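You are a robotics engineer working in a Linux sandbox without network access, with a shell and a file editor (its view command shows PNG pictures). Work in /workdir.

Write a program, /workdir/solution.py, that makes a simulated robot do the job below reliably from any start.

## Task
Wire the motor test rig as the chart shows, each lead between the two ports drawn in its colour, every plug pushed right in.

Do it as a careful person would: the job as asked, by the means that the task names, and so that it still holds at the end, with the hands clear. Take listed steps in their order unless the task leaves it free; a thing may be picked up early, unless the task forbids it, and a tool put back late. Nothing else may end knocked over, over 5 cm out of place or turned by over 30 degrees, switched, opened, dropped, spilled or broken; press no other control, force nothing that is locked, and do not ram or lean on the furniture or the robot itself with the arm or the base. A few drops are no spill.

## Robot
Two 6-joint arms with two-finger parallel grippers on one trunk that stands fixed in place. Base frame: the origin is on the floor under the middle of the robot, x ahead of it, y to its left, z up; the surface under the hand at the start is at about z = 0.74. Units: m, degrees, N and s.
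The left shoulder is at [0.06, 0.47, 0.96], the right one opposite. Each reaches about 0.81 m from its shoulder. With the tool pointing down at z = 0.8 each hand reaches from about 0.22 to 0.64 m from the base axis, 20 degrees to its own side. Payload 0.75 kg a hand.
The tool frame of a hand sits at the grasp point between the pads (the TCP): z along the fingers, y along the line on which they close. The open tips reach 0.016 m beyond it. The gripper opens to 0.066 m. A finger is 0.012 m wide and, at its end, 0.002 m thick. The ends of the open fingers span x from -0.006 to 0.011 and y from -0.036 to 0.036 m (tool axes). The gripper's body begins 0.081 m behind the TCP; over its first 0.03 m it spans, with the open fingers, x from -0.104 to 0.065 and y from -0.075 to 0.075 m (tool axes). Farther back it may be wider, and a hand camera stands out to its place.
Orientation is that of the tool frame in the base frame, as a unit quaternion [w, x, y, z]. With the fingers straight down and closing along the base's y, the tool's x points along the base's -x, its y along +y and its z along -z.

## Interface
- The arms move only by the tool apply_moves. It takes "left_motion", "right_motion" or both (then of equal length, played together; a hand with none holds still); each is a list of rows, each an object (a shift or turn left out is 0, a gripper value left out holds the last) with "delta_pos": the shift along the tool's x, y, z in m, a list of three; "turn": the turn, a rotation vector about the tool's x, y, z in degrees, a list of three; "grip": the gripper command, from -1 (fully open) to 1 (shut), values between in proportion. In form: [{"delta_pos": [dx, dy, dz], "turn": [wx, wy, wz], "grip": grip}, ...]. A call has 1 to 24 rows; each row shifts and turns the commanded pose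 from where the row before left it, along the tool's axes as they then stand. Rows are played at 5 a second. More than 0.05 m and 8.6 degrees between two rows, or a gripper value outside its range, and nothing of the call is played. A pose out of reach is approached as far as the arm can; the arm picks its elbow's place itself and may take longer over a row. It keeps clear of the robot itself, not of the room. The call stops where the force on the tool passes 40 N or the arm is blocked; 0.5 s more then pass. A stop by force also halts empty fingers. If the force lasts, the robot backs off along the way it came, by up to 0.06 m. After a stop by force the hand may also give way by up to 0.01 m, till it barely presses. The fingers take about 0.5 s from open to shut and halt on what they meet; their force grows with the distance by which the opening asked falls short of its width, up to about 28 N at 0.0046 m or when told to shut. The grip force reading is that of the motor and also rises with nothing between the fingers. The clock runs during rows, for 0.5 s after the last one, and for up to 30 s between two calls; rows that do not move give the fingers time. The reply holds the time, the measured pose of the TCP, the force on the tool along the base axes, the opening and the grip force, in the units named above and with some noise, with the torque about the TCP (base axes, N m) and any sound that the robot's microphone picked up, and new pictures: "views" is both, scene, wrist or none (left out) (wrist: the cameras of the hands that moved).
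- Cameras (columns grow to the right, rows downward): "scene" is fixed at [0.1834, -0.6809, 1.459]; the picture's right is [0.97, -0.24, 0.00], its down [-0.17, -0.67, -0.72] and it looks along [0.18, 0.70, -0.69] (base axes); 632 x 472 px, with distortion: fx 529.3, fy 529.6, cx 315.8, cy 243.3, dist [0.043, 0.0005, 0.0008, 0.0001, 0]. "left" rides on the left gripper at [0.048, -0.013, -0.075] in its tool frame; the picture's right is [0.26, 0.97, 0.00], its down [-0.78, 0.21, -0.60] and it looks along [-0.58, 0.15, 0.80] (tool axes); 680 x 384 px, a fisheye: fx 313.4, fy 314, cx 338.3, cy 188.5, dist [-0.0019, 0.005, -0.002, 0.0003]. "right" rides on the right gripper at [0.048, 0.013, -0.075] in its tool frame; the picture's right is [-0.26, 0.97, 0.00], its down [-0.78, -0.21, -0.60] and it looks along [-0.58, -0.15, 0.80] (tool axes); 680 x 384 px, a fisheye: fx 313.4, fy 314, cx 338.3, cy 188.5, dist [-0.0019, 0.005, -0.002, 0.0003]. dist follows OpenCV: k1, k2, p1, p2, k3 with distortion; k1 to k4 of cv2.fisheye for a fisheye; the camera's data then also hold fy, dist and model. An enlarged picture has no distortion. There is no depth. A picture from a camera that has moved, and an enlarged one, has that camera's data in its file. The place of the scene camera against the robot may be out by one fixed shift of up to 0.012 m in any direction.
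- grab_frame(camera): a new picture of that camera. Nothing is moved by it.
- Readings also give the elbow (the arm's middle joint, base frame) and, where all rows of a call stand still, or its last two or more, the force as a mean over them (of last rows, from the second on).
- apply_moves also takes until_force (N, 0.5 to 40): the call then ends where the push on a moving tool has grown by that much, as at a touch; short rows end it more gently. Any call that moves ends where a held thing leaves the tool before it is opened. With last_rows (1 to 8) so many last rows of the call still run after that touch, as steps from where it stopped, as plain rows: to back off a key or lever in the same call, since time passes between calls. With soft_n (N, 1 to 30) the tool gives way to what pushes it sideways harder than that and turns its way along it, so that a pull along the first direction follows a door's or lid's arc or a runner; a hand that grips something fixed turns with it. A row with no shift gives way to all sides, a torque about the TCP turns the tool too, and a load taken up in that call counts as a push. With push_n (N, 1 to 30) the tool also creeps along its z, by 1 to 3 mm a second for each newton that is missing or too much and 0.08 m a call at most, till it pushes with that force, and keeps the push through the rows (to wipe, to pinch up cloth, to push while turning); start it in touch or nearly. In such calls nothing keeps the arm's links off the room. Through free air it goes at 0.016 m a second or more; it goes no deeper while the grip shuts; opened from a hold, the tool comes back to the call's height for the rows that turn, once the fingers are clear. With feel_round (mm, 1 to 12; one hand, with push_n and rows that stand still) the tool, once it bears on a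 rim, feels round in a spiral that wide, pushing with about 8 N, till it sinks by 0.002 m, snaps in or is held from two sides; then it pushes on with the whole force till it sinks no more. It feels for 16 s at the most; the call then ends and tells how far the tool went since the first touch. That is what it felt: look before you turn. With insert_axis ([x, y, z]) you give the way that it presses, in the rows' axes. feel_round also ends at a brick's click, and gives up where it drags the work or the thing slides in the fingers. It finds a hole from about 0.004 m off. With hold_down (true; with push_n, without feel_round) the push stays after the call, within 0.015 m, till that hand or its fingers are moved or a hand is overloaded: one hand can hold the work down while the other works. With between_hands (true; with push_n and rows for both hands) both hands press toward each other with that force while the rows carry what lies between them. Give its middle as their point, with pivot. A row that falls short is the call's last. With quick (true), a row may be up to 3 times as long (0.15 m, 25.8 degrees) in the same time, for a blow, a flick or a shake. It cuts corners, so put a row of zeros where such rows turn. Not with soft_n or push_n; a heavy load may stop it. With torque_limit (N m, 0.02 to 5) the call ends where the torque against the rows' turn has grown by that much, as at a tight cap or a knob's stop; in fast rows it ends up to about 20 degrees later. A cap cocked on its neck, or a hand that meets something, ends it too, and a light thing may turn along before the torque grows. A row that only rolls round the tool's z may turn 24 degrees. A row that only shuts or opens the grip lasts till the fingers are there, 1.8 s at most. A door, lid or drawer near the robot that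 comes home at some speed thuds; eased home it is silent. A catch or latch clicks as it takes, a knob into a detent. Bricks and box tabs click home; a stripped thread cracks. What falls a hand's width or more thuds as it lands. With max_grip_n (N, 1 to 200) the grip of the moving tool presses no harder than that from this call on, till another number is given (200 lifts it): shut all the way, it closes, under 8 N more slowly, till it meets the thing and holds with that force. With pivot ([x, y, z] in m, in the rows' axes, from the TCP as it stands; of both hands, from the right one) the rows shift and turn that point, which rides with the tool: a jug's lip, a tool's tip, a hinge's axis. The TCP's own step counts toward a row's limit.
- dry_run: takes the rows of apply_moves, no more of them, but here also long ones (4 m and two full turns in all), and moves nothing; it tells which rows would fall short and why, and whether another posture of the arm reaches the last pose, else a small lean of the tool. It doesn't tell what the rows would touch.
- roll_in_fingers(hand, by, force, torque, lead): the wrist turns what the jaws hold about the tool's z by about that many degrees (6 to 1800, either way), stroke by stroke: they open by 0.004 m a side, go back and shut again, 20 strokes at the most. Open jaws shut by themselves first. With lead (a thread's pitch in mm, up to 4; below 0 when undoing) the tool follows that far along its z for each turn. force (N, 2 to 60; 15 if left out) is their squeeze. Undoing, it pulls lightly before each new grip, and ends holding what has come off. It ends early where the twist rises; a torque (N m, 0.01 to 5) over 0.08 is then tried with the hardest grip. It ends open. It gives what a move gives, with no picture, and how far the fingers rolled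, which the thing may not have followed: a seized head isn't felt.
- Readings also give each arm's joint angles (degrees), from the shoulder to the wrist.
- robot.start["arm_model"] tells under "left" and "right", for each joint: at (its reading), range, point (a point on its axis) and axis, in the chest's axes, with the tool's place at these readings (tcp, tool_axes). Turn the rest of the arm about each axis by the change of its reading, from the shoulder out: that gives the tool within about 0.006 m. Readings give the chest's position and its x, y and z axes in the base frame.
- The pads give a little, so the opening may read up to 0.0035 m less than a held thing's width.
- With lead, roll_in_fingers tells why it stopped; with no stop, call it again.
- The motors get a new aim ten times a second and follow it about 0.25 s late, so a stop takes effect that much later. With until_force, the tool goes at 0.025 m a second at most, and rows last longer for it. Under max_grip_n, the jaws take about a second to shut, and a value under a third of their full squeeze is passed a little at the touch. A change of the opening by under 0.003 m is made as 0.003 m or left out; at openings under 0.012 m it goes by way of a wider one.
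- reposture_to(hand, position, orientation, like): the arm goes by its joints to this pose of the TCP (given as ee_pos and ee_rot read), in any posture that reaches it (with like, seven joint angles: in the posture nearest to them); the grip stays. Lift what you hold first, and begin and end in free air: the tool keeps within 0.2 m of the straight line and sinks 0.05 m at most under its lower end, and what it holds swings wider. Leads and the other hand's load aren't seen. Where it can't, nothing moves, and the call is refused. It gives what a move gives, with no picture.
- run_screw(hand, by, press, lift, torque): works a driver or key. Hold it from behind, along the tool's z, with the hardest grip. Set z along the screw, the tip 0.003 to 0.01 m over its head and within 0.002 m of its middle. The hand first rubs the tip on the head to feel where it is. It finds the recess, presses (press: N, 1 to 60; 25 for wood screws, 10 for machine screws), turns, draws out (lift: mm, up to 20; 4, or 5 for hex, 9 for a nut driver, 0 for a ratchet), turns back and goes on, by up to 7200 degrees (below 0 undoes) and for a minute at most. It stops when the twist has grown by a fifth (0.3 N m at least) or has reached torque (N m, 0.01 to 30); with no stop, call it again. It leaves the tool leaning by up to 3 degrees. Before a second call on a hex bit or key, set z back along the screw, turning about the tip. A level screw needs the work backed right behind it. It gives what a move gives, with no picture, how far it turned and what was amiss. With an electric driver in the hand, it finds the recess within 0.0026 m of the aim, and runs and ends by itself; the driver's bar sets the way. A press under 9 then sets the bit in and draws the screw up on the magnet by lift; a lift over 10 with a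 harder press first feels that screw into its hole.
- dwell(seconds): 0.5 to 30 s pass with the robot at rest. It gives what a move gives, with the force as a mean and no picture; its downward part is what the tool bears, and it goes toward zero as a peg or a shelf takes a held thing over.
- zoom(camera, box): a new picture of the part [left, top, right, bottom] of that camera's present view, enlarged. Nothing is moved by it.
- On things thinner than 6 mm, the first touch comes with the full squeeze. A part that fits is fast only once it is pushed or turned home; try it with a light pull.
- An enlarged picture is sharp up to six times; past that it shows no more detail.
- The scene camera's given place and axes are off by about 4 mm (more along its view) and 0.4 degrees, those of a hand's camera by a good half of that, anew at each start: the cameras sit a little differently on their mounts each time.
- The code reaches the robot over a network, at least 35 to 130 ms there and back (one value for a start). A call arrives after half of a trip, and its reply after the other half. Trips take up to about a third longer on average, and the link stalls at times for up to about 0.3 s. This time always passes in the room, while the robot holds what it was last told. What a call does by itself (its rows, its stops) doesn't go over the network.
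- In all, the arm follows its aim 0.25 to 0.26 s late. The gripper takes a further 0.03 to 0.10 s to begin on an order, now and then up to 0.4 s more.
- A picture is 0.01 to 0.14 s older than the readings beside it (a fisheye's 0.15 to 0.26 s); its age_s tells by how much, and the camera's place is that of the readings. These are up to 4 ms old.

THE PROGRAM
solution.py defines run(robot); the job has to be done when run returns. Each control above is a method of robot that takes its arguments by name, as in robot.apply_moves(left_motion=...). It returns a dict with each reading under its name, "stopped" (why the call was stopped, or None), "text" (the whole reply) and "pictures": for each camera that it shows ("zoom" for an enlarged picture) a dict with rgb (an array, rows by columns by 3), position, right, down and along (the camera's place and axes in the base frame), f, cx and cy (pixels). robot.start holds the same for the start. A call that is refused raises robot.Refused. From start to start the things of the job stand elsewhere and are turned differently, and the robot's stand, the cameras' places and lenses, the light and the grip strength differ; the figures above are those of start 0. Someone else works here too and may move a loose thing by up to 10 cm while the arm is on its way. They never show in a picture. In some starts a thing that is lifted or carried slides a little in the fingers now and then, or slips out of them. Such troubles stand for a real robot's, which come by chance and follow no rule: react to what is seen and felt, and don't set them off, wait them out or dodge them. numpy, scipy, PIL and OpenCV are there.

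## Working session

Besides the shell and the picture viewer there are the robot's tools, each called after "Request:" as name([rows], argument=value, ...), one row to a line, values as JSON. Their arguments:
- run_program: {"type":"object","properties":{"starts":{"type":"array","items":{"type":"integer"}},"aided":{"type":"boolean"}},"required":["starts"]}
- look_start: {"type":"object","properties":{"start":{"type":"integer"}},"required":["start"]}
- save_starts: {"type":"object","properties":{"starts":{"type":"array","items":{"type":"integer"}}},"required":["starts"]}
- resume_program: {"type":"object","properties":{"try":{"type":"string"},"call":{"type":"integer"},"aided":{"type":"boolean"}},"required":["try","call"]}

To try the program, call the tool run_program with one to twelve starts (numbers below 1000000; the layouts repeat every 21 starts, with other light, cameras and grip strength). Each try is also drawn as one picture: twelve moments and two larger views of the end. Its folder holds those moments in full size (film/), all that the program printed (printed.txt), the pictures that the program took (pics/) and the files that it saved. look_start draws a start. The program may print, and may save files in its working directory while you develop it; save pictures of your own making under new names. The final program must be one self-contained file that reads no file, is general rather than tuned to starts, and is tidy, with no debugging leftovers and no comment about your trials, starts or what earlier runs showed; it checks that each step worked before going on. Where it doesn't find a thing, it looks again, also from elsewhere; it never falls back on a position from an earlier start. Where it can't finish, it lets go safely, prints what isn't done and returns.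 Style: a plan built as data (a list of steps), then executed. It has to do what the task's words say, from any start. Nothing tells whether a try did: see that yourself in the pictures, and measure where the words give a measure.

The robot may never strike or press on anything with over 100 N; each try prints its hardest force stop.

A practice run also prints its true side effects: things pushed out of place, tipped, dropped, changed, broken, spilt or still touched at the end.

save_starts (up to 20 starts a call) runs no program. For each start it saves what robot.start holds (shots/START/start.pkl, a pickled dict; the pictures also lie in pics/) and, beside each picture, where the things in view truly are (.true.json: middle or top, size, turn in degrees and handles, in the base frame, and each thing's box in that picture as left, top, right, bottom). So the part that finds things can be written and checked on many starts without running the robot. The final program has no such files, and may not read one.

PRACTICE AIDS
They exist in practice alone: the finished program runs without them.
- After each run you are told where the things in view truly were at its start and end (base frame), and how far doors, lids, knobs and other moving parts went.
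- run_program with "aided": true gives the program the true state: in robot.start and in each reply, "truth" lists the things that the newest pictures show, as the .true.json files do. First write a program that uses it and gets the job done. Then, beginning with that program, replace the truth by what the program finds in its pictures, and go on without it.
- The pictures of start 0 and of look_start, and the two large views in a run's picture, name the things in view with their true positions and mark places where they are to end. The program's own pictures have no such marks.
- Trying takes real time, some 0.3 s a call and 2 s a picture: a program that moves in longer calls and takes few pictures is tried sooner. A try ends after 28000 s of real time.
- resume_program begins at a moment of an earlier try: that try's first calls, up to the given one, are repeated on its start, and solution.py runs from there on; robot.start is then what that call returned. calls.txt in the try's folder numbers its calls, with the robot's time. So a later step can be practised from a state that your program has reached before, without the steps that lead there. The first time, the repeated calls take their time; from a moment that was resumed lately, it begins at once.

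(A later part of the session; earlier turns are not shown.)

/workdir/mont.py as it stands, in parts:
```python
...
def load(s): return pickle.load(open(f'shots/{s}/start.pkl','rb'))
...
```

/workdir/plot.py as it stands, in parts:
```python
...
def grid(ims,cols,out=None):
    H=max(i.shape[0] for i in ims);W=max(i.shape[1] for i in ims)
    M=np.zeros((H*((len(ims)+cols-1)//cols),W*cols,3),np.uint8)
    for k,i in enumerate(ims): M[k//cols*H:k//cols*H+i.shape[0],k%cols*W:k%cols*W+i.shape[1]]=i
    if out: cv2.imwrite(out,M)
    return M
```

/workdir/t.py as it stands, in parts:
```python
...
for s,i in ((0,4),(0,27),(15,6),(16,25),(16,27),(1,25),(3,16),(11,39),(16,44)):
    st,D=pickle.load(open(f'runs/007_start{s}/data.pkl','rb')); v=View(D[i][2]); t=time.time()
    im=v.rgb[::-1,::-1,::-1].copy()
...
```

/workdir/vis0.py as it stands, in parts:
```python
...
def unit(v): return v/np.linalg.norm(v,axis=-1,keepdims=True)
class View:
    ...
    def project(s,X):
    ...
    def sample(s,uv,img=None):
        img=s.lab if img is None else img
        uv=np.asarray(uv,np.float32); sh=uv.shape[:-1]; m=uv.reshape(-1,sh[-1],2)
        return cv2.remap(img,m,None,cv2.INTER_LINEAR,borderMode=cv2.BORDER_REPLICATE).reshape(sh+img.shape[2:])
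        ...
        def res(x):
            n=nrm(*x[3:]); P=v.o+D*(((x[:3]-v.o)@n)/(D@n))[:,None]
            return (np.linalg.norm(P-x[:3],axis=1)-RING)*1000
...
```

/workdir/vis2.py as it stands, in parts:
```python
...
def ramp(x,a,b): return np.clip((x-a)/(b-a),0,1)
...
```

```bash
cd /workdir; cat kin.py; echo ------; cat lib1.py; echo ------; cat vis0.py
```

```text
import numpy as np
from scipy.spatial.transform import Rotation as Rot
J=[0,1,3,4,5,6]
def rodr(a,t):
    K=np.array([[0,-a[2],a[1]],[a[2],0,-a[0]],[-a[1],a[0],0]])
    return np.eye(3)+np.sin(t)*K+(1-np.cos(t))*K@K
class Kin:
    def __init__(s,st,h):
        m=st['arm_model'][h]; C=np.array(st['chest axes']).T; o=np.array(st['chest position'])
        s.q0=np.radians(np.array(m['at'])[J]); s.pt=np.array(m['point'])[J]@C.T+o
        a=np.array(m['axis'])[J]@C.T; s.ax=a/np.linalg.norm(a,axis=1)[:,None]
        s.p0=C@m['tcp']+o; s.R0=Rot.from_matrix(C@np.array(m['tool_axes']).T).as_matrix()
        s.lim=np.radians(np.array(m['range'])[J])
    def fk(s,q):
        R=np.eye(3);t=np.zeros(3);A=[];P=[]
        for i in range(6):
            A.append(R@s.ax[i]);P.append(R@s.pt[i]+t)
            Ri=rodr(s.ax[i],q[i]-s.q0[i]); t=t+R@(s.pt[i]-Ri@s.pt[i]); R=R@Ri
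        p=R@s.p0+t;A=np.array(A)
        return p,R@s.R0,np.vstack([np.cross(A,p-np.array(P)).T,A.T])
    def ik(s,p,R,q):
        q=q.copy()
        for i in range(50):
            p1,R1,Jm=s.fk(q)
            e=np.r_[p-p1,Rot.from_matrix(R@R1.T).as_rotvec()]
            if np.abs(e).max()<1e-7: break
            q+=np.linalg.solve(Jm.T@Jm+1e-6*np.eye(6),Jm.T@e)
        return q
------
import numpy as np, pickle, cv2, os
from scipy.spatial.transform import Rotation as Rot
np.set_printoptions(precision=4,suppress=True,linewidth=200)
def q2R(q): return Rot.from_quat([q[1],q[2],q[3],q[0]]).as_matrix()
def R2q(R):
    x,y,z,w=Rot.from_matrix(R).as_quat(); return [w,x,y,z]
def toolR(yaw,pitch,roll=0):
    return Rot.from_euler('ZXY',[yaw,roll,-pitch],degrees=True).as_matrix()@np.diag([-1.,1,-1])
J=[0,1,3,4,5,6]
def rodr(a,t):
    K=np.array([[0,-a[2],a[1]],[a[2],0,-a[0]],[-a[1],a[0],0]])
    return np.eye(3)+np.sin(t)*K+(1-np.cos(t))*K@K
class Kin:
    def __init__(s,st,h):
        m=st['arm_model'][h]; C=np.array(st['chest axes']).T; o=np.array(st['chest position'])
        s.q0=np.radians(np.array(m['at'])[J]); s.pt=np.array(m['point'])[J]@C.T+o
        a=np.array(m['axis'])[J]@C.T; s.ax=a/np.linalg.norm(a,axis=1)[:,None]
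        s.p0=C@m['tcp']+o; s.R0=Rot.from_matrix(C@np.array(m['tool_axes']).T).as_matrix()
        s.lim=np.radians(np.array(m['range'])[J])
    def fk(s,q):
        R=np.eye(3);t=np.zeros(3);A=[];P=[]
        for i in range(6):
            A.append(R@s.ax[i]);P.append(R@s.pt[i]+t)
            Ri=rodr(s.ax[i],q[i]-s.q0[i]); t=t+R@(s.pt[i]-Ri@s.pt[i]); R=R@Ri
        p=R@s.p0+t;A=np.array(A)
        return p,R@s.R0,np.vstack([np.cross(A,p-np.array(P)).T,A.T])
    def ik(s,p,R,q):
        q=q.copy()
        for i in range(50):
            p1,R1,Jm=s.fk(q)
            e=np.r_[p-p1,Rot.from_matrix(R@R1.T).as_rotvec()]
            if np.abs(e).max()<1e-7: break
            q+=np.linalg.solve(Jm.T@Jm+1e-6*np.eye(6),Jm.T@e)
        return q
LOG=[]
class Arm:
    def __init__(s,robot,h):
        s.robot=robot;s.h=h;s.k=Kin(robot.start,h)
        s.read(robot.start); s.cmd=(s.p,s.R); s.qc=s.q.copy()
        s.mid=np.radians([0,.5,-.3,0,.2,0]); s.half=np.radians([.18,1.0,.45,.2,.3,.3])
    def read(s,r):
        h=s.h;s.r=r;s.p=np.array(r[h+'_ee_pos']);s.R=q2R(r[h+'_ee_rot'])
        s.q=s.k.ik(s.p,s.R,np.radians(np.array(r[h+'_joint angles'])[J]))
        s.gap=r[h+'_finger_gap']
    def play(s,poses,grip=None,hold=0,tag='',**kw):
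        rows=[];p0,R0=s.cmd
        for p,R in poses:
            rows.append({'delta_pos':list(R0.T@(p-p0)),'turn':list(Rot.from_matrix(R0.T@R).as_rotvec(degrees=True))})
            if grip is not None: rows[-1]['grip']=grip
            p0,R0=p,R
        rows+=[{}]*hold
        r=s.robot.apply_moves(**{s.h+'_motion':rows},**kw)
        qp=s.q; s.read(r); s.cmd=(p0,R0); s.qc=s.k.ik(p0,R0,s.q)
        LOG.append((tag,s.h,p0,R0,s.qc,s.q,{k:v for k,v in r.items() if k!='pictures'}))
        return r
    def repost(s,p,R):
        r=s.robot.reposture_to(hand=s.h,position=list(p),orientation=R2q(R))
        s.read(r); s.cmd=(np.array(p),R); s.qc=s.k.ik(*s.cmd,s.q)
    def line(s,p,R,step=.02,**kw):
        p=np.array(p,float);rv=Rot.from_matrix(s.R.T@R).as_rotvec()
        n=int(max(1,np.ceil(np.linalg.norm(p-s.p)/step),np.ceil(np.degrees(np.linalg.norm(rv))/4)))
        n=min(n,22)
        q=s.q.copy();qc=s.qc.copy();poses=[];q0=s.q.copy()
        for i in range(1,n+1):
            qn=s.k.ik(s.p+(p-s.p)*i/n,s.R@Rot.from_rotvec(rv*i/n).as_matrix(),q)
            d=qn-q; mv=np.abs(d)>np.radians(.02)
            qc=np.where(mv,qn-s.mid+np.sign(d)*s.half,qc+d); q=qn
            poses.append(s.k.fk(qc)[:2])
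        r=s.play(poses,**kw)
        # learn
        e=s.q-s.qc; moved=(np.abs(s.q-q0)>np.radians(.12))&mv&(np.sign(s.q-q0)==np.sign(d))
        lo,hi=s.mid-s.half,s.mid+s.half
        stuck=mv&~moved&((q-s.q)*np.sign(d)>np.radians(.05))
        lo=np.where(moved&(d>0),e,np.where(stuck&(d>0),np.minimum(lo,e)-np.minimum(np.abs(q-s.q),np.radians(.15)),lo))
        hi=np.where(moved&(d<0),e,np.where(stuck&(d<0),np.maximum(hi,e)+np.minimum(np.abs(q-s.q),np.radians(.15)),hi))
        if kw.get('tag','')!='nolearn': s.mid=(lo+hi)/2;s.half=np.maximum((hi-lo)/2,0)
        return r
    def go(s,p,R,tol=.0007,n=5,**kw):
        out=[]
        for i in range(n):
            s.line(p,R,**kw); e=s.p-p; out.append(np.round(e*1000,1))
            if np.linalg.norm(e)<tol: break
        print(s.h,np.array(p),*out,'rot',np.round(Rot.from_matrix(s.R@R.T).as_rotvec(degrees=True),1),s.r[s.h+'_contact_force'],s.gap,s.r['stopped'])
    def grip(s,g,**kw):
        r=s.play([s.cmd],grip=g,hold=2,**kw); print('grip',g,s.gap,r[s.h+'_finger_force']); return r
def save(robot): pickle.dump((robot.start,LOG),open('log.pkl','wb'))
def wz(robot,h,box=[230,60,450,280]):
    robot.grab_frame(camera=h); robot.zoom(camera=h,box=box)
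------
import numpy as np, cv2, pickle
from scipy.spatial.transform import Rotation as Rot
from scipy.optimize import least_squares
def unit(v): return v/np.linalg.norm(v,axis=-1,keepdims=True)
class View:
    def __init__(s,p):
        s.rgb=p['rgb']; s.o=np.array(p['position'],float); s.R=Rot.from_matrix(np.array([p['right'],p['down'],p['along']]).T).as_matrix()
        s.f=np.array([p['f'],p.get('fy',p['f'])]); s.c=np.array([p['cx'],p['cy']]); s.model=p.get('model'); s.k=np.array(p.get('dist',[0]*5),float)
        s.lab=cv2.cvtColor(cv2.GaussianBlur(s.rgb,(0,0),.8).astype(np.float32)/255,cv2.COLOR_RGB2Lab)
    def project(s,X):
        v=(np.asarray(X)-s.o)@s.R; k=s.k
        if s.model=='fisheye':
            r=np.hypot(v[...,0],v[...,1])+1e-12; t=np.arctan2(r,v[...,2]); t2=t*t
            u=v[...,:2]*(t*(1+t2*(k[0]+t2*(k[1]+t2*(k[2]+t2*k[3]))))/r)[...,None]
        else:
            u=v[...,:2]/np.maximum(v[...,2:],1e-3)
            if s.model:
                r2=(u*u).sum(-1,keepdims=True); u=u*(1+r2*(k[0]+r2*k[1]))
        return u*s.f+s.c
    def rays(s,uv):
        u=(np.asarray(uv,float)-s.c)/s.f; k=s.k
        if s.model=='fisheye':
            r=np.linalg.norm(u,axis=-1,keepdims=True)+1e-12;t=r
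            for _ in range(3): t2=t*t; t=r/(1+t2*(k[0]+t2*(k[1]+t2*(k[2]+t2*k[3]))))
            return np.concatenate([u/r*np.sin(t),np.cos(t)],-1)@s.R.T
        w=u
        if s.model:
            for _ in range(4): r2=(w*w).sum(-1,keepdims=True); w=u/(1+r2*(k[0]+r2*k[1]))
        return unit(np.concatenate([w,np.ones_like(w[...,:1])],-1))@s.R.T
    def hit(s,uv,p,n=np.array([0,0,1.])):
        d=s.rays(uv); return s.o+d*(((p-s.o)@n)/(d@n))[...,None]
    def sample(s,uv,img=None):
        img=s.lab if img is None else img
        uv=np.asarray(uv,np.float32); sh=uv.shape[:-1]; m=uv.reshape(-1,sh[-1],2)
        return cv2.remap(img,m,None,cv2.INTER_LINEAR,borderMode=cv2.BORDER_REPLICATE).reshape(sh+img.shape[2:])
RING=.00815
def frame(n):
    a=unit(np.cross([0,0,1.],n)); return a,np.cross(n,a)
def ring_edges(v,c,n,R,span,N=72):
    a,b=frame(n); t=np.linspace(0,2*np.pi,N,endpoint=False); d=np.cos(t)[:,None]*a+np.sin(t)[:,None]*b
    r=np.linspace(R-span,R+span,33)
    P=v.sample(v.project(c+d[:,None]*r[None,:,None]))
    g=np.linalg.norm(P[:,2:]-P[:,:-2],axis=-1); i=np.clip(g.argmax(1),1,29); k=np.arange(N)
    den=g[k,i-1]-2*g[k,i]+g[k,i+1]; off=np.clip(.5*(g[k,i-1]-g[k,i+1])/np.minimum(den,-1e-6),-1,1)
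    rr=r[i+1]+off*(r[1]-r[0]); return unit(c+d*rr[:,None]-v.o),g[k,i]
def nrm(y,p): return np.array([np.cos(y)*np.cos(p),np.sin(y)*np.cos(p),np.sin(p)])
def fit_ring(v,c,n):
    x=np.r_[c,np.arctan2(n[1],n[0]),np.arcsin(n[2])]
    for span in (.002,.0012,.0008):
        D,g=ring_edges(v,x[:3],nrm(*x[3:]),RING,span)
        def res(x):
            n=nrm(*x[3:]); P=v.o+D*(((x[:3]-v.o)@n)/(D@n))[:,None]
            return (np.linalg.norm(P-x[:3],axis=1)-RING)*1000
        x=least_squares(res,x,loss='cauchy',f_scale=.15,x_scale=[.001]*3+[.05]*2,max_nfev=20).x
    return x[:3],nrm(*x[3:]),res(x)
def ring_seeds(v):
    out=[]
    for ch in range(3):
        im=v.lab[...,ch]
        for th in (np.arange(10,95,5) if ch==0 else np.arange(-30,60,7)):
            for cn in cv2.findContours((im>th).astype(np.uint8),cv2.RETR_LIST,cv2.CHAIN_APPROX_NONE)[0]:
                if not 30<len(cn)<600: continue
                A=cv2.contourArea(cn)
                if A<60 or len(cn)**2/A>14: continue
                (x,y),(w,h),an=cv2.fitEllipse(cn)
                if min(w,h)<.4*max(w,h): continue
                an=np.radians(an); M=np.array([[np.cos(an)/w,np.sin(an)/w],[-np.sin(an)/h,np.cos(an)/h]])*2
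                e=np.linalg.norm((cn[:,0]-[x,y])@M.T,axis=1)-1
                if e.std()*(w+h)/4>.45+.012*(w+h)/4: continue
                t=np.linspace(0,2*np.pi,24,endpoint=False); u=np.c_[np.cos(t),np.sin(t)]@np.linalg.inv(M).T
                P=v.sample([x,y]+np.array([.1,.3,.55,.8,1.3])[:,None,None]*u); m=np.median(P,1)
                if np.linalg.norm(m[2]-m[3])>.35*np.linalg.norm(m[3]-m[4]): continue
                if max(m[2,0]-m[0,0],m[1,0]-m[0,0])<5: continue
                if any(np.hypot(x-o[0][0],y-o[0][1])<min(w,h)/2 for o in out): continue
                D=v.rays([x,y]+u); d=unit(D.mean(0)); ang=np.arccos(np.clip(D@d,-1,1)).max()
                out.append(((x,y),v.o+d*RING/ang,m))
    return out
```

```bash
cd /workdir; cat vis2.py; echo ------; cat solution.py | tail -80; echo -----; cat truth.py; cat mm.py; cat plot.py
```

```text
from vis0 import *
import json
from functools import lru_cache
TABLE=.74
COLOURS=('red','black','white','yellow','blue','green')
def loadv(f):
    p=json.load(open(f[:-3]+'json')); p['rgb']=cv2.imread(f)[:,:,::-1].copy(); return View(p)
def rz(a): return Rot.from_euler('z',a,degrees=True).as_matrix()
def ramp(x,a,b): return np.clip((x-a)/(b-a),0,1)
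DIM=dict(L=.028,rr=.0015,pl=.016,pr=.002,plw=.014,prw=.00175,cl=.010,r0=.0043,r1=.0027)
def plug_parts(colour):
    D=DIM;L=D['L'];rr=D['rr'];h=.006-rr
    pl,pr=(D['plw'],D['prw']) if colour=='white' else (D['pl'],D['pr'])
    body=np.array([[x,y,z] for x in(-L/2+rr,L/2-rr) for y in(-h,h) for z in(-h,h)])
    pin=np.array([[L/2,0,0],[L/2+pl-pr,0,0]])
    t=np.linspace(0,2*np.pi,12,endpoint=False)
    cone=np.r_[np.c_[t*0-L/2,D['r0']*np.cos(t),D['r0']*np.sin(t)],np.c_[t*0-L/2-D['cl'],D['r1']*np.cos(t),D['r1']*np.sin(t)]]
    cord=np.array([[-L/2,0,0],[-L/2-.02,0,0]])
    return [(body,rr),(pin,pr),(cone,0.),(cord,.002)]
def outline(o,C,r,step):
    d=unit(C.mean(0)-o); a=unit(np.cross(d,[.3,.5,.1])); B=np.c_[a,np.cross(d,a)]
    uv=((C-o)@B/((C-o)@d)[:,None]).astype(np.float32)
    H=C[cv2.convexHull(uv*1000,returnPoints=False)[:,0]]; H2=np.roll(H,-1,0)
    N=unit(np.cross(H2-o,H-o)); E=unit(H-o); P=[];Q=[]
    count=np.linalg.norm(np.cross(H2-H,E),axis=1)/step; Np=np.roll(N,1,0); T=np.cross(E,Np); turn=np.arccos(np.clip((N*Np).sum(1),-1,1))
    for i in range(len(H)):
        k=int(count[i]+.5); t=(np.arange(k)[:,None]+.5)/max(k,1)
        P.append(H[i]+t*(H2[i]-H[i])); Q.append(np.repeat(N[i][None],k,0))
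        k=int(turn[i]*r/step*1.5+.5); t=(np.arange(k)[:,None]+.5)/max(k,1)*turn[i]
        P.append(np.repeat(H[i][None],k,0)); Q.append(Np[i]*np.cos(t)+T[i]*np.sin(t))
    Q=np.concatenate(Q)
    return np.concatenate(P)+Q*r,Q
def plug_outline(o,p,R,colour,step=.0008):
    O=[outline(o,p+C@R.T,r,step) for C,r in plug_parts(colour)]
    out=[]
    for i in range(3):
        X,N=O[i]; keep=np.ones(len(X),bool)
        for j,(Y,M) in enumerate(O):
            if j!=i: keep&=((X-o)@M.T).max(1)>.0005
        out.append((X[keep],N[keep],np.full(keep.sum(),i)))
    return [np.concatenate(a) for a in zip(*out)]
def table_grey(v):
    h,w=v.rgb.shape[:2]; px=v.rgb[4::8,4::8].reshape(-1,3).astype(float)+1
    uv=np.stack(np.meshgrid(np.arange(4,w,8),np.arange(4,h,8)),-1).reshape(-1,2)
    P=v.hit(uv,np.array([0,0,TABLE])); ok=(v.rays(uv)[:,2]<0)&(P[:,0]>.2)&(P[:,0]<.56)&(px.min(1)>.5*px.max(1))&(px.max(1)<250)
    px=px[ok] if ok.sum()>50 else px
    lum=px.sum(1); px=px[lum>=.6*np.percentile(lum,90)]
    return np.median(px,0)
def cues(v):
    if hasattr(v,'cue'): return v.cue
    I=(cv2.GaussianBlur(v.rgb,(0,0),.7).astype(np.float32)+3)/table_grey(v).astype(np.float32)
    r,g,b=I[...,0],I[...,1],I[...,2]; top=I.max(2)+.12; sat=(I.max(2)-I.min(2))/top; lum=np.log(I.mean(2))
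    warm=(g-b)/np.maximum(r-b,.02)
    v.cue=dict(red=ramp((r-g)/top,.15,.4)*ramp(warm,.45,.25),green=ramp((g-np.maximum(r,b))/top,.08,.28),blue=ramp((b-np.maximum(r,g))/top,.1,.3),
        yellow=ramp((r-b)/top,.25,.55)*ramp(warm,.35,.55),white=lum/.3,black=-lum/.45,brass=ramp((r-b)/top,.1,.35)*ramp(warm,.2,.4),plain=ramp(sat,.35,.2))
    return v.cue
def search(v,colour,p,rots,offs,edge=.0013):
    cue=cues(v); best=(-9,None,None,None); F=cue[colour]
    for R in rots:
        X,N,part=plug_outline(v.o,p,R,colour,.002)
        uv=v.project(offs[:,None,None]+np.array([X-N*edge,X+N*edge]))
        b=part!=1; f=v.sample(uv[:,:,b],F); s=np.clip(f[:,0]-f[:,1],-.5,1).mean(1)
        inner=v.project(offs[:,None]+p+np.array([[x,0,0] for x in(-.02,-.01,-.005,0,.005,.01)])@R.T)
        fill=v.sample(inner,cue['plain'] if colour in('white','black') else F).mean(1)
        pin=0*s
        if (~b).sum()>2:
            f=v.sample(uv[:,:,~b],cue['brass']); pin=(f[:,0]-f[:,1]).mean(1)
        t=(s+.4*pin)*fill; i=t.argmax()
        if t[i]>best[0]: best=(t[i],p+offs[i],R,(s[i],pin[i],fill[i]))
    return best
def grid2(a,b,ra,rb,step):
    U,W=np.meshgrid(np.arange(-ra,ra+1e-9,step),np.arange(-rb,rb+1e-9,step)); return U.reshape(-1,1)*a+W.reshape(-1,1)*b
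def find_edges(v,X,N,span,cue=None,K=31):
    t=np.linspace(-span,span,K); S=X[:,None]+N[:,None]*t[:,None]; P=v.sample(v.project(S))
    g=np.linalg.norm((P[:,2:]-P[:,:-2])*[1,1.5,1.5],axis=-1)
    G=g
    if cue is not None:
        e=max(.0006,1.5*np.linalg.norm(X[0]-v.o)/v.f[0]); S=S[:,1:-1]
        G=g*ramp(cue(v.project(S-N[:,None]*e))-cue(v.project(S+N[:,None]*e)),-.1,.5)
    i=np.clip(G.argmax(1),2,K-5); k=np.arange(len(X)); st=G[k,i]
    i=i+np.stack([g[k,i-1],g[k,i],g[k,i+1]]).argmax(0)-1
    den=g[k,i-1]-2*g[k,i]+g[k,i+1]; off=np.clip(.5*(g[k,i-1]-g[k,i+1])/np.minimum(den,-1e-6),-1,1)
    return t[i+1]+off*(t[1]-t[0]),st/(2*(t[1]-t[0]))/1000
def fit_plug(v,colour,p0,R0,sig,spans=(.0025,.0018,.0012,.001,.0008)):
    cue=cues(v); p,R=p0,R0; px=np.linalg.norm(p-v.o)/v.f[0]
    W=np.kron(np.eye(2),R0); W=W@np.diag((.0006/np.array(sig))**2)@W.T
    for span in spans:
        span=max(span,2.5*px)
        X,N,part=plug_outline(v.o,p,R,colour)
        d,g=find_edges(v,X,N,span,lambda uv:np.where((part==1)[:,None],v.sample(uv,cue['brass']),v.sample(uv,cue[colour])))
        A=np.c_[N,np.cross(X-p,N)]; x=np.zeros(6); w0=np.minimum(g/(np.median(g)+1e-6),1)*np.where(part==2,.3,1)
        x0=np.r_[p0-p,Rot.from_matrix(R0@R.T).as_rotvec()]
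        for _ in range(6):
            w=w0/(1+((d-A@x)/(span*.2))**2)
            x=np.linalg.solve(A.T@(A*w[:,None])+W,A.T@(w*d)+W@x0)
        p=p+x[:3];R=Rot.from_rotvec(x[3:]).as_matrix()@R
    return p,R,(X,d-A@x,part,N,w0,A.T@(A*w[:,None]))
def seeds(v,colour,box,res=.001):
    X,Y=np.meshgrid(np.arange(box[0],box[1],res),np.arange(box[2],box[3],res)); P=np.stack([X,Y,X*0+TABLE+.006],-1)
    uv=v.project(P); h,w=v.rgb.shape[:2]; ok=(uv>2).all(-1)&(uv<[w-3,h-3]).all(-1)&(unit(P-v.o)[...,2]<-.3)
    cue=cues(v); F=v.sample(uv,cue[colour]); disc=lambda n:cv2.getStructuringElement(cv2.MORPH_ELLIPSE,(n,n))
    if colour in('white','black'): F=cv2.morphologyEx(F,cv2.MORPH_TOPHAT,disc(33))*v.sample(uv,cue['plain'])
    D=cv2.distanceTransform(((F>.4)&ok).astype(np.uint8),cv2.DIST_L2,5); D=cv2.GaussianBlur(D,(0,0),3)
    pk=np.argwhere((D==cv2.dilate(D,disc(17)))&(D>2.3)&(D<13)); out=[]
    for i,j in pk:
        if all(np.linalg.norm(P[i,j]-o)>.01 for o in out): out.append(P[i,j])
    return out
def find_plugs(v,colour,box=(.15,.66,-.6,.65)):
    out=[]; ex,ey=np.eye(3)[:2]
    for p in seeds(v,colour,box):
        s,p,R,_=search(v,colour,p,[rz(a) for a in range(0,360,20)],grid2(ex,ey,.009,.009,.003),.0025)
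        if s<.3: continue
        s,p,R,info=search(v,colour,p,[R@rz(a) for a in range(-15,16,5)],grid2(R[:,0],R[:,1],.004,.002,.001),max(.0013,1.5*np.linalg.norm(p-v.o)/v.f[0]))
        out.append((s,p,R,info))
    out.sort(key=lambda a:-a[0]); res=[]
    for a in out:
        if all(np.linalg.norm(a[1]-b[1])>.011 for b in res): res.append(a)
    return res
def draw_plug(v,p,R,colour,im,S=1,col=(255,0,255)):
    X,N,part=plug_outline(v.o,p,R,colour,.0008 if np.linalg.norm(p-v.o)/v.f[0]/S<.0003 else .003)
    for u in v.project(X): cv2.circle(im,tuple(np.round(((u+.5)*S-.5)*16).astype(int)),12,col,-1,cv2.LINE_AA,4)
------
        return q
LOG=[]
class Arm:
    def __init__(s,robot,h):
        s.robot=robot;s.h=h;s.k=Kin(robot.start,h)
        s.read(robot.start); s.cmd=(s.p,s.R); s.qc=s.q.copy()
        s.mid=np.radians([0,.5,-.3,0,.2,0]); s.half=np.radians([.18,1.0,.45,.2,.3,.3])
    def read(s,r):
        h=s.h;s.r=r;s.p=np.array(r[h+'_ee_pos']);s.R=q2R(r[h+'_ee_rot'])
        s.q=s.k.ik(s.p,s.R,np.radians(np.array(r[h+'_joint angles'])[J]))
        s.gap=r[h+'_finger_gap']
    def play(s,poses,grip=None,hold=0,tag='',**kw):
        rows=[];p0,R0=s.cmd
        for p,R in poses:
            rows.append({'delta_pos':list(R0.T@(p-p0)),'turn':list(Rot.from_matrix(R0.T@R).as_rotvec(degrees=True))})
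            if grip is not None: rows[-1]['grip']=grip
            p0,R0=p,R
        rows+=[{}]*hold
        r=s.robot.apply_moves(**{s.h+'_motion':rows},**kw)
        qp=s.q; s.read(r); s.cmd=(p0,R0); s.qc=s.k.ik(p0,R0,s.q)
        LOG.append((tag,s.h,p0,R0,s.qc,s.q,{k:v for k,v in r.items() if k!='pictures'}))
        return r
    def repost(s,p,R):
        r=s.robot.reposture_to(hand=s.h,position=list(p),orientation=R2q(R))
        s.read(r); s.cmd=(np.array(p),R); s.qc=s.k.ik(*s.cmd,s.q)
    def line(s,p,R,step=.02,**kw):
        p=np.array(p,float);rv=Rot.from_matrix(s.R.T@R).as_rotvec()
        n=int(max(1,np.ceil(np.linalg.norm(p-s.p)/step),np.ceil(np.degrees(np.linalg.norm(rv))/4)))
        n=min(n,22)
        q=s.q.copy();qc=s.qc.copy();poses=[];q0=s.q.copy()
        for i in range(1,n+1):
            qn=s.k.ik(s.p+(p-s.p)*i/n,s.R@Rot.from_rotvec(rv*i/n).as_matrix(),q)
            d=qn-q; mv=np.abs(d)>np.radians(.02)
            qc=np.where(mv,qn-s.mid+np.sign(d)*s.half,qc+d); q=qn
            poses.append(s.k.fk(qc)[:2])
        r=s.play(poses,**kw)
        # learn
        e=s.q-s.qc; moved=(np.abs(s.q-q0)>np.radians(.12))&mv&(np.sign(s.q-q0)==np.sign(d))
        lo,hi=s.mid-s.half,s.mid+s.half
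        stuck=mv&~moved&((q-s.q)*np.sign(d)>np.radians(.05))
        lo=np.where(moved&(d>0),e,np.where(stuck&(d>0),np.minimum(lo,e)-np.minimum(np.abs(q-s.q),np.radians(.15)),lo))
        hi=np.where(moved&(d<0),e,np.where(stuck&(d<0),np.maximum(hi,e)+np.minimum(np.abs(q-s.q),np.radians(.15)),hi))
        if kw.get('tag','')!='nolearn': s.mid=(lo+hi)/2;s.half=np.maximum((hi-lo)/2,0)
        return r
    def go(s,p,R,tol=.0007,n=5,**kw):
        out=[]
        for i in range(n):
            s.line(p,R,**kw); e=s.p-p; out.append(np.round(e*1000,1))
            if np.linalg.norm(e)<tol: break
        print(s.h,np.array(p),*out,'rot',np.round(Rot.from_matrix(s.R@R.T).as_rotvec(degrees=True),1),s.r[s.h+'_contact_force'],s.gap,s.r['stopped'])
    def grip(s,g,**kw):
        r=s.play([s.cmd],grip=g,hold=2,**kw); print('grip',g,s.gap,r[s.h+'_finger_force']); return r
def save(robot): pickle.dump((robot.start,LOG),open('log.pkl','wb'))
def wz(robot,h,box=[230,60,450,280]):
    robot.grab_frame(camera=h); robot.zoom(camera=h,box=box)
def run(robot):
    L=Arm(robot,'left');R=Arm(robot,'right'); D=[]
    def keep(tag,r):
        for c,p in r['pictures'].items(): D.append((tag,c,p,{k:v for k,v in r.items() if k!='pictures'}))
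    def park(A,s): A.repost([.33,.47*s,1.0],toolR(0,0))
    park(L,1);park(R,-1)
    robot.dwell(seconds=.5)
    keep('scene',robot.grab_frame(camera='scene'))
    c=robot.start['pictures']['scene']
    for y in (-.22,.05,.32):
        v=np.array([c['right'],c['down'],c['along']])@(np.array([.45,y,.76])-c['position'])
        u=v[:2]/v[2]*c['f']+[c['cx'],c['cy']]; w=.2*c['f']/v[2]
        keep('scenez',robot.zoom(camera='scene',box=[int(max(0,u[0]-w*1.2)),int(max(0,u[1]-w*.9)),int(min(632,u[0]+w*1.2)),int(min(472,u[1]+w*.9))]))
    for A,s in ((R,-1),(L,1)):
        for tag,P,T,boxes in (('high',[.36,.33,.98],(0,0),[[190,0,490,200]]),('high',[.36,.1,.98],(0,0),[[190,0,490,200]]),
                ('rig',[.35,.05,.92],(0,35),[[100,0,380,220],[300,0,580,220]]),('rig',[.35,.25,.92],(0,35),[[100,0,380,220],[300,0,580,220]]),
                ('near',[.42,.22,.82],(0,25),[[200,60,480,340]]),('near',[.42,.1,.82],(0,25),[[200,60,480,340]]),('near',[.41,-.02,.82],(-10,25),[[200,60,480,340]]),
                ('low',[.40,.1,.80],(-40,20),[]),('low',[.40,.2,.80],(40,20),[]),('low',[.42,.35,.80],(-20,15),[]),('low',[.36,.3,.83],(60,15),[]),('low',[.36,.2,.83],(-80,15),[])):
            try: A.repost([P[0],P[1]*s,P[2]+(.02 if tag=='low' else .01)],toolR(T[0]*s,T[1]))
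            except robot.Refused as e: print(P,T,e); continue
            r=robot.dwell(seconds=.5)
            keep(tag+A.h,robot.grab_frame(camera=A.h))
            for b in boxes: keep(tag+A.h,robot.zoom(camera=A.h,box=b))
        park(A,s)
    pickle.dump((robot.start,D),open('data.pkl','wb'))
-----
import glob,json,numpy as np
def truth(s):
    th={}
    for f in glob.glob(f'shots/{s}/pics/*.true.json'):
        for t in json.load(open(f))['things']:
            if 'plug' in t['name']: th[tuple(t['centre'])]=(t['name'].split()[0],np.array(t['centre']),np.radians(t['yaw']+90))
    return list(th.values())
import sys,cv2,numpy as np
# usage: mm.py out cols scale rot files...
out,cols,sc,rot=sys.argv[1],int(sys.argv[2]),float(sys.argv[3]),int(sys.argv[4])
ims=[]
for f in sys.argv[5:]:
    im=cv2.imread(f)
    if im is None: continue
    if rot and 'scene' not in f: im=im[::-1,::-1].copy()
    im=cv2.resize(im,None,fx=sc,fy=sc,interpolation=cv2.INTER_CUBIC if sc>1 else cv2.INTER_AREA)
    cv2.putText(im,f.split('/')[-1][:-4],(5,18),0,.55,(0,255,255),2)
    ims.append(im)
H=max(i.shape[0] for i in ims);W=max(i.shape[1] for i in ims)
rows=(len(ims)+cols-1)//cols
M=np.zeros((H*rows,W*cols,3),np.uint8)
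for k,i in enumerate(ims): M[k//cols*H:k//cols*H+i.shape[0],k%cols*W:k%cols*W+i.shape[1]]=i
cv2.imwrite(out,M)
import cv2,numpy as np
COL=[(200,0,0),(0,0,220),(0,150,0),(0,150,200),(180,0,180),(120,120,0),(0,0,0)]
def panel(series,title='',W=300,H=220,dots=False):
    im=np.full((H,W,3),255,np.uint8)
    X=np.concatenate([np.asarray(s[0],float) for s in series]);Y=np.concatenate([np.asarray(s[1],float) for s in series])
    x0,x1,y0,y1=X.min(),X.max()+1e-9,Y.min(),Y.max()+1e-9
    f=lambda x,y:np.c_[40+(np.asarray(x)-x0)/(x1-x0)*(W-50),H-20-(np.asarray(y)-y0)/(y1-y0)*(H-40)].astype(np.int32)
    if y0<0<y1: cv2.polylines(im,[f([x0,x1],[0,0])],False,(200,200,200))
    for i,s in enumerate(series):
        p=f(s[0],s[1])
        if not dots: cv2.polylines(im,[p],False,COL[i%7],1,cv2.LINE_AA)
        for a in p: cv2.circle(im,tuple(map(int,a)),2 if dots else 1,COL[i%7],-1)
    t=lambda s,p:cv2.putText(im,s,p,0,.38,(0,0,0),1,cv2.LINE_AA)
    t(title,(60,12));t(f'{y1:.2f}',(0,24));t(f'{y0:.2f}',(0,H-20));t(f'{x0:.2f}',(35,H-5));t(f'{x1:.2f}',(W-45,H-5))
    return im
def grid(ims,cols,out=None):
    H=max(i.shape[0] for i in ims);W=max(i.shape[1] for i in ims)
    M=np.zeros((H*((len(ims)+cols-1)//cols),W*cols,3),np.uint8)
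    for k,i in enumerate(ims): M[k//cols*H:k//cols*H+i.shape[0],k%cols*W:k%cols*W+i.shape[1]]=i
    if out: cv2.imwrite(out,M)
    return M
```

View /workdir/start0/pics/000_scene.png

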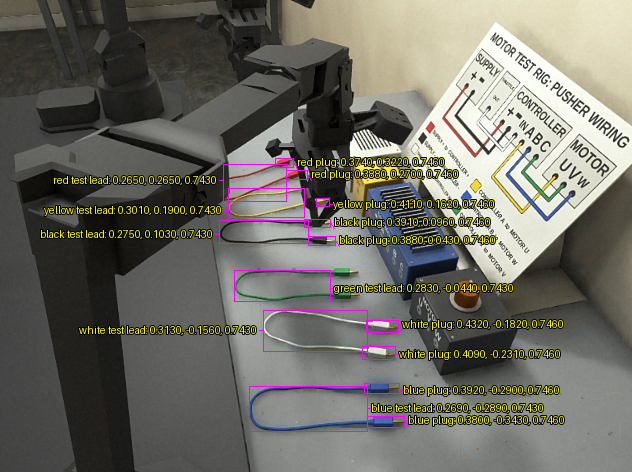

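```bash
cd /workdir; ls runs/007_start0/pics | head -100 | tr '\n' ' '; python3 mm.py v/a.png 3 0.7 1 $(ls runs/007_start0/pics/*right.png | head -12); ls runs/005_start0/pics/*.png | tr '\n' ' '
```

```text
000_left.json 000_left.png 000_right.json 000_right.png 000_scene.json 000_scene.png 004_scene.json 004_scene.png 005_zoom.json 005_zoom.png 006_zoom.json 006_zoom.png 007_zoom.json 007_zoom.png 010_right.json 010_right.png 011_zoom.json 011_zoom.png 015_right.json 015_right.png 016_zoom.json 016_zoom.png 019_right.json 019_right.png 020_zoom.json 020_zoom.png 021_zoom.json 021_zoom.png 025_right.json 025_right.png 026_zoom.json 026_zoom.png 027_zoom.json 027_zoom.png 030_right.json 030_right.png 031_zoom.json 031_zoom.png 035_right.json 035_right.png 036_zoom.json 036_zoom.png 039_right.json 039_right.png 040_zoom.json 040_zoom.png 044_right.json 044_right.png 047_right.json 047_right.png 051_right.json 051_right.png 054_right.json 054_right.png 058_right.json 058_right.png 062_left.json 062_left.png 063_zoom.json 063_zoom.png 067_left.json 067_left.png 068_zoom.json 068_zoom.png 072_left.json 072_left.png 073_zoom.json 073_zoom.png 074_zoom.json 074_zoom.png 077_left.json 077_left.png 078_zoom.json 078_zoom.png 079_zoom.json 079_zoom.png 083_left.json 083_left.png 084_zoom.json 084_zoom.png 087_left.json 087_left.png 088_zoom.json 088_zoom.png 091_left.json 091_left.png 092_zoom.json 092_zoom.png 096_left.json 096_left.png 100_left.json 100_left.png 103_left.json 103_left.png 107_left.json 107_left.png 111_left.json 111_left.png runs/005_start0/pics/000_left.png runs/005_start0/pics/000_right.png runs/005_start0/pics/000_scene.png runs/005_start0/pics/009_right.png runs/005_start0/pics/010_zoom.png runs/005_start0/pics/016_right.png runs/005_start0/pics/017_zoom.png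 runs/005_start0/pics/020_right.png runs/005_start0/pics/021_zoom.png runs/005_start0/pics/027_right.png runs/005_start0/pics/028_zoom.png runs/005_start0/pics/035_right.png runs/005_start0/pics/036_zoom.png runs/005_start0/pics/037_zoom.png runs/005_start0/pics/059_right.png runs/005_start0/pics/060_zoom.png runs/005_start0/pics/067_right.png runs/005_start0/pics/068_zoom.png runs/005_start0/pics/071_right.png runs/005_start0/pics/072_zoom.png runs/005_start0/pics/080_right.png runs/005_start0/pics/081_zoom.png runs/005_start0/pics/088_right.png runs/005_start0/pics/089_zoom.png runs/005_start0/pics/090_zoom.png 
```

View /workdir/v/a.png

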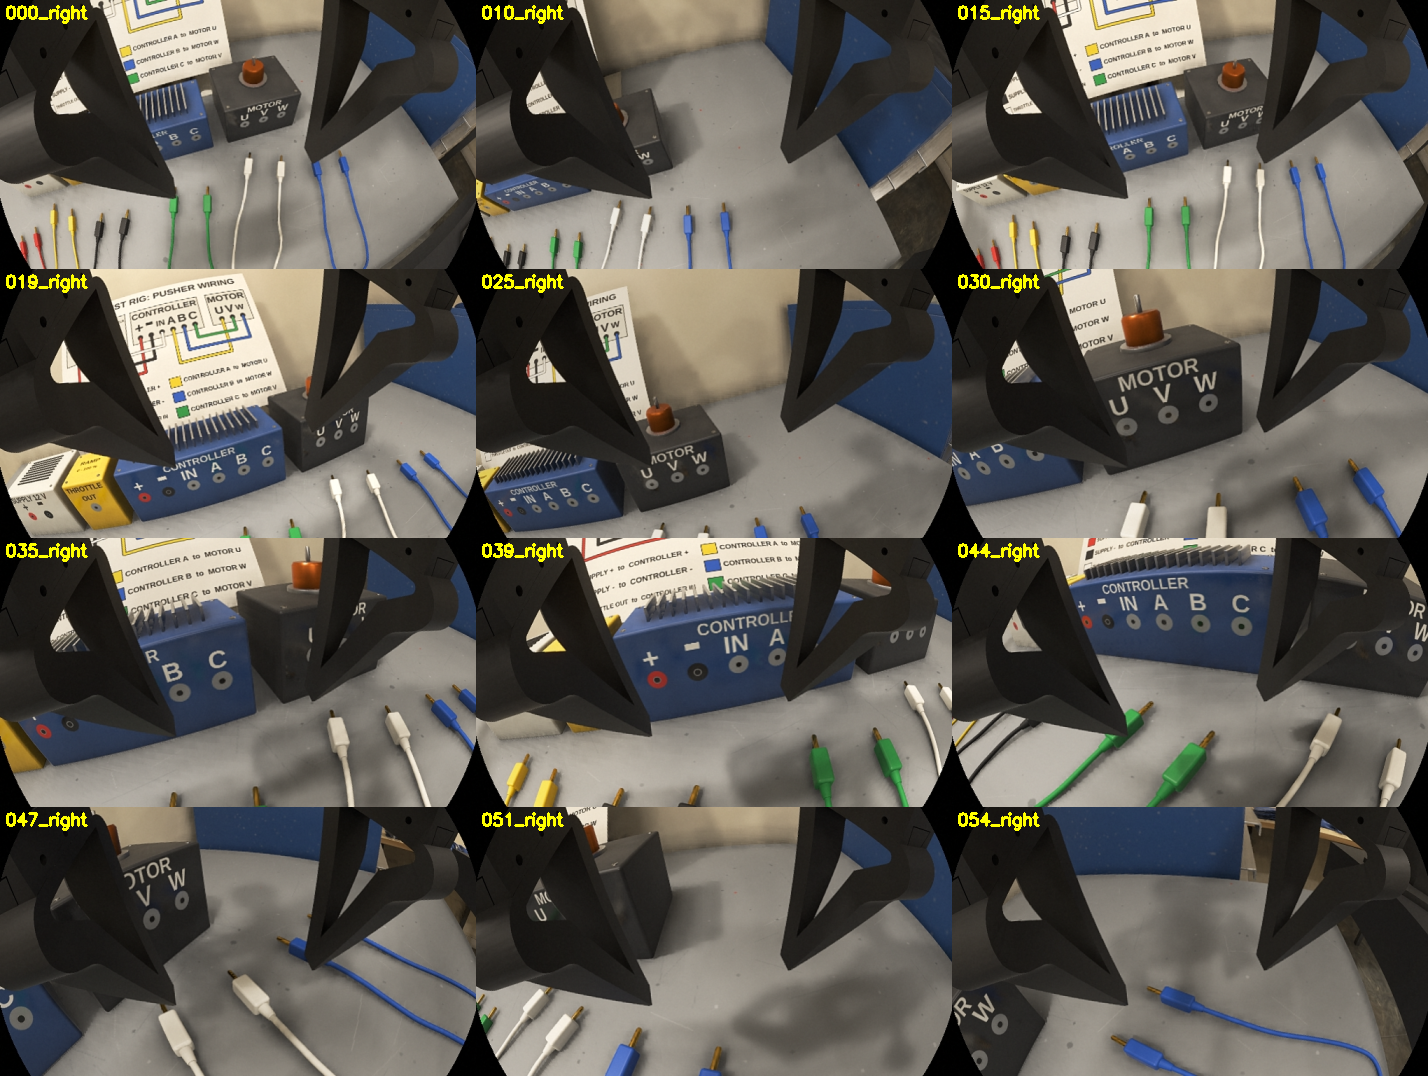

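```bash
cd /workdir; python3 mm.py v/b.png 3 0.75 1 runs/005_start0/pics/{071_right,072_zoom,080_right,081_zoom,088_right,089_zoom}.png
```

```text
(no output)
```

View /workdir/v/b.png

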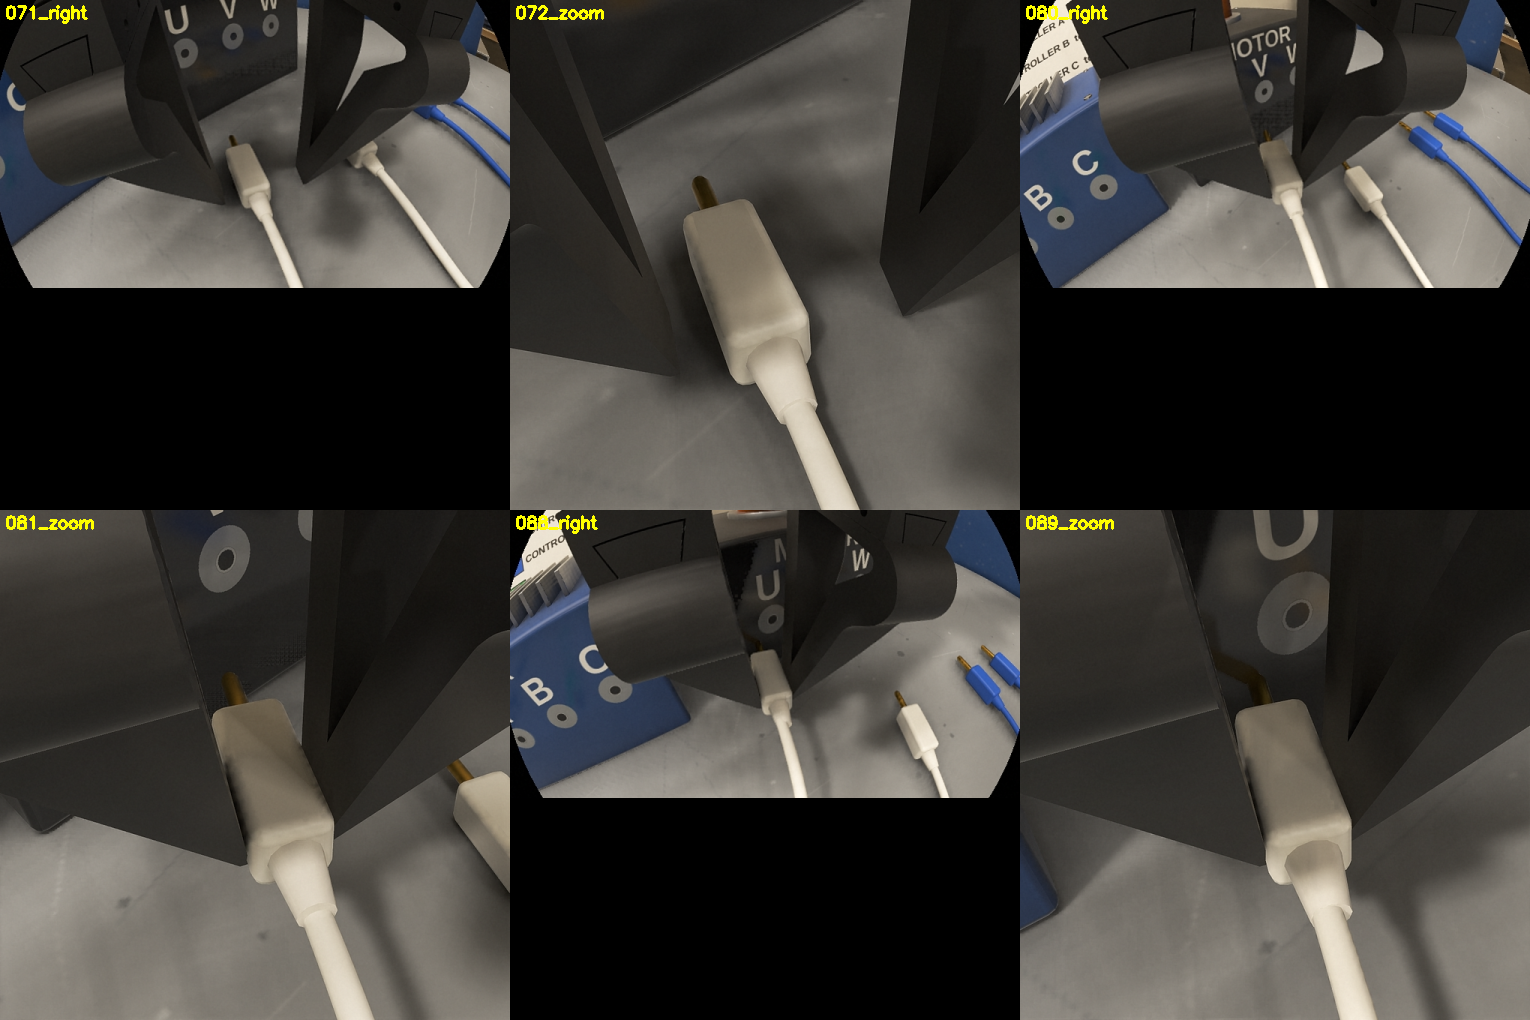

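```bash
cd /workdir; cat > rig0.py <<'EOF'
from vis2 import *
np.set_printoptions(precision=4,suppress=True,linewidth=200)
PZ=.7845
PU=np.array([-296.4,-255.6,-160,-83.25,-50,-16.65,16.65,50,83.25,166.7,200,233.3])/1000
PK=['red','black','grey','red','black']+['grey']*7
PB=['white','white','yellow']+['blue']*6+['dark']*3
def ports(rig):
    x,y,a=rig; return np.c_[x+PU*np.sin(a),y-PU*np.cos(a),PU*0+PZ]
def ring_cands(v,xs=(.47,.5,.53,.565,.6)):
    out=[]
    yy,zz=np.mgrid[-14:15,-14:15]; rr=np.hypot(yy,zz)
    K=[((rr>=a)&(rr<=b)).astype(np.float32) for a,b in((0,1.5),(4,6.6),(9.8,11.5))]; K=[k/k.sum() for k in K]
    Y,Z=np.meshgrid(np.arange(.55,-.4,-.001),np.arange(.86,.71,-.001)); h,w=v.rgb.shape[:2]
    for x in xs:
        P=np.stack([Y*0+x,Y,Z],-1); uv=v.project(P); I=v.sample(uv)
        ok=(uv>3).all(-1)&(uv<[w-4,h-4]).all(-1)&(unit(P-v.o)[...,0]>.4)
        m=[cv2.filter2D(I,-1,k) for k in K]; var=[np.maximum(cv2.filter2D((I*I).sum(-1),-1,k)-(a*a).sum(-1),0) for k,a in zip(K,m)]
        S=np.linalg.norm(m[1]-m[2],axis=-1)/np.sqrt(var[1]+var[2]+6)*ramp((m[1][...,0]-m[0][...,0])/(m[1][...,0]+5),.0,.15)*ok
        for i,j in np.argwhere((S==cv2.dilate(S,np.ones((9,9))))&(S>1.5)):
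            out.append((S[i,j],P[i,j],uv[i,j],m[1][i,j],m[2][i,j]))
    out.sort(key=lambda a:-a[0]); res=[]
    for a in out:
        if all(np.linalg.norm(unit(a[1]-v.o)-unit(b[1]-v.o))>.01/np.linalg.norm(a[1]-v.o) for b in res): res.append(a)
    return res
def kinds(a):
    r,b=a[3],a[4]
    k='red' if r[1]>20 else 'black' if r[0]<b[0] else 'grey'
    g='blue' if b[2]<-10 else 'yellow' if b[2]>30 else 'white' if b[0]>50 else 'dark'
    return k,g
if __name__=='__main__':
    import sys,time
    from plot import grid
    ims=[]
    for s in (0,1,3,11,15,16):
        st,D=pickle.load(open(f'runs/007_start{s}/data.pkl','rb'))
        for i in (8,29):
            v=View(D[i][2]); t=time.time(); C=ring_cands(v); print(s,i,D[i][0],time.time()-t,len(C))
            im=v.rgb[:,:,::-1].copy()
            for a in C: cv2.circle(im,tuple(np.round(a[2]).astype(int)),9,(255,0,255),1)
            im=im[::-1,::-1].copy()
            for a in C: cv2.putText(im,'%.0f%s%s'%(a[0],kinds(a)[0][0],kinds(a)[1][0]),(int(680-a[2][0])-10,int(384-a[2][1])+22),0,.35,(0,255,0),1)
            ims.append(im[130:])
    grid(ims,2,'v/a.png')
EOF
python3 rig0.py
```

```text
0 8 rigright 0.6123480796813965 21
0 29 rigleft 0.5977392196655273 19
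1 8 rigright 0.5671792030334473 16
1 29 rigleft 0.5565602779388428 17
3 8 rigright 0.5382688045501709 19
3 29 rigleft 0.5259044170379639 19
11 8 rigright 0.5283567905426025 15
11 29 rigleft 0.5700688362121582 18
15 8 rigright 0.5309693813323975 17
15 29 rigleft 0.5388627052307129 19
16 8 rigright 0.5590901374816895 23
16 29 rigleft 0.553929328918457 19
```

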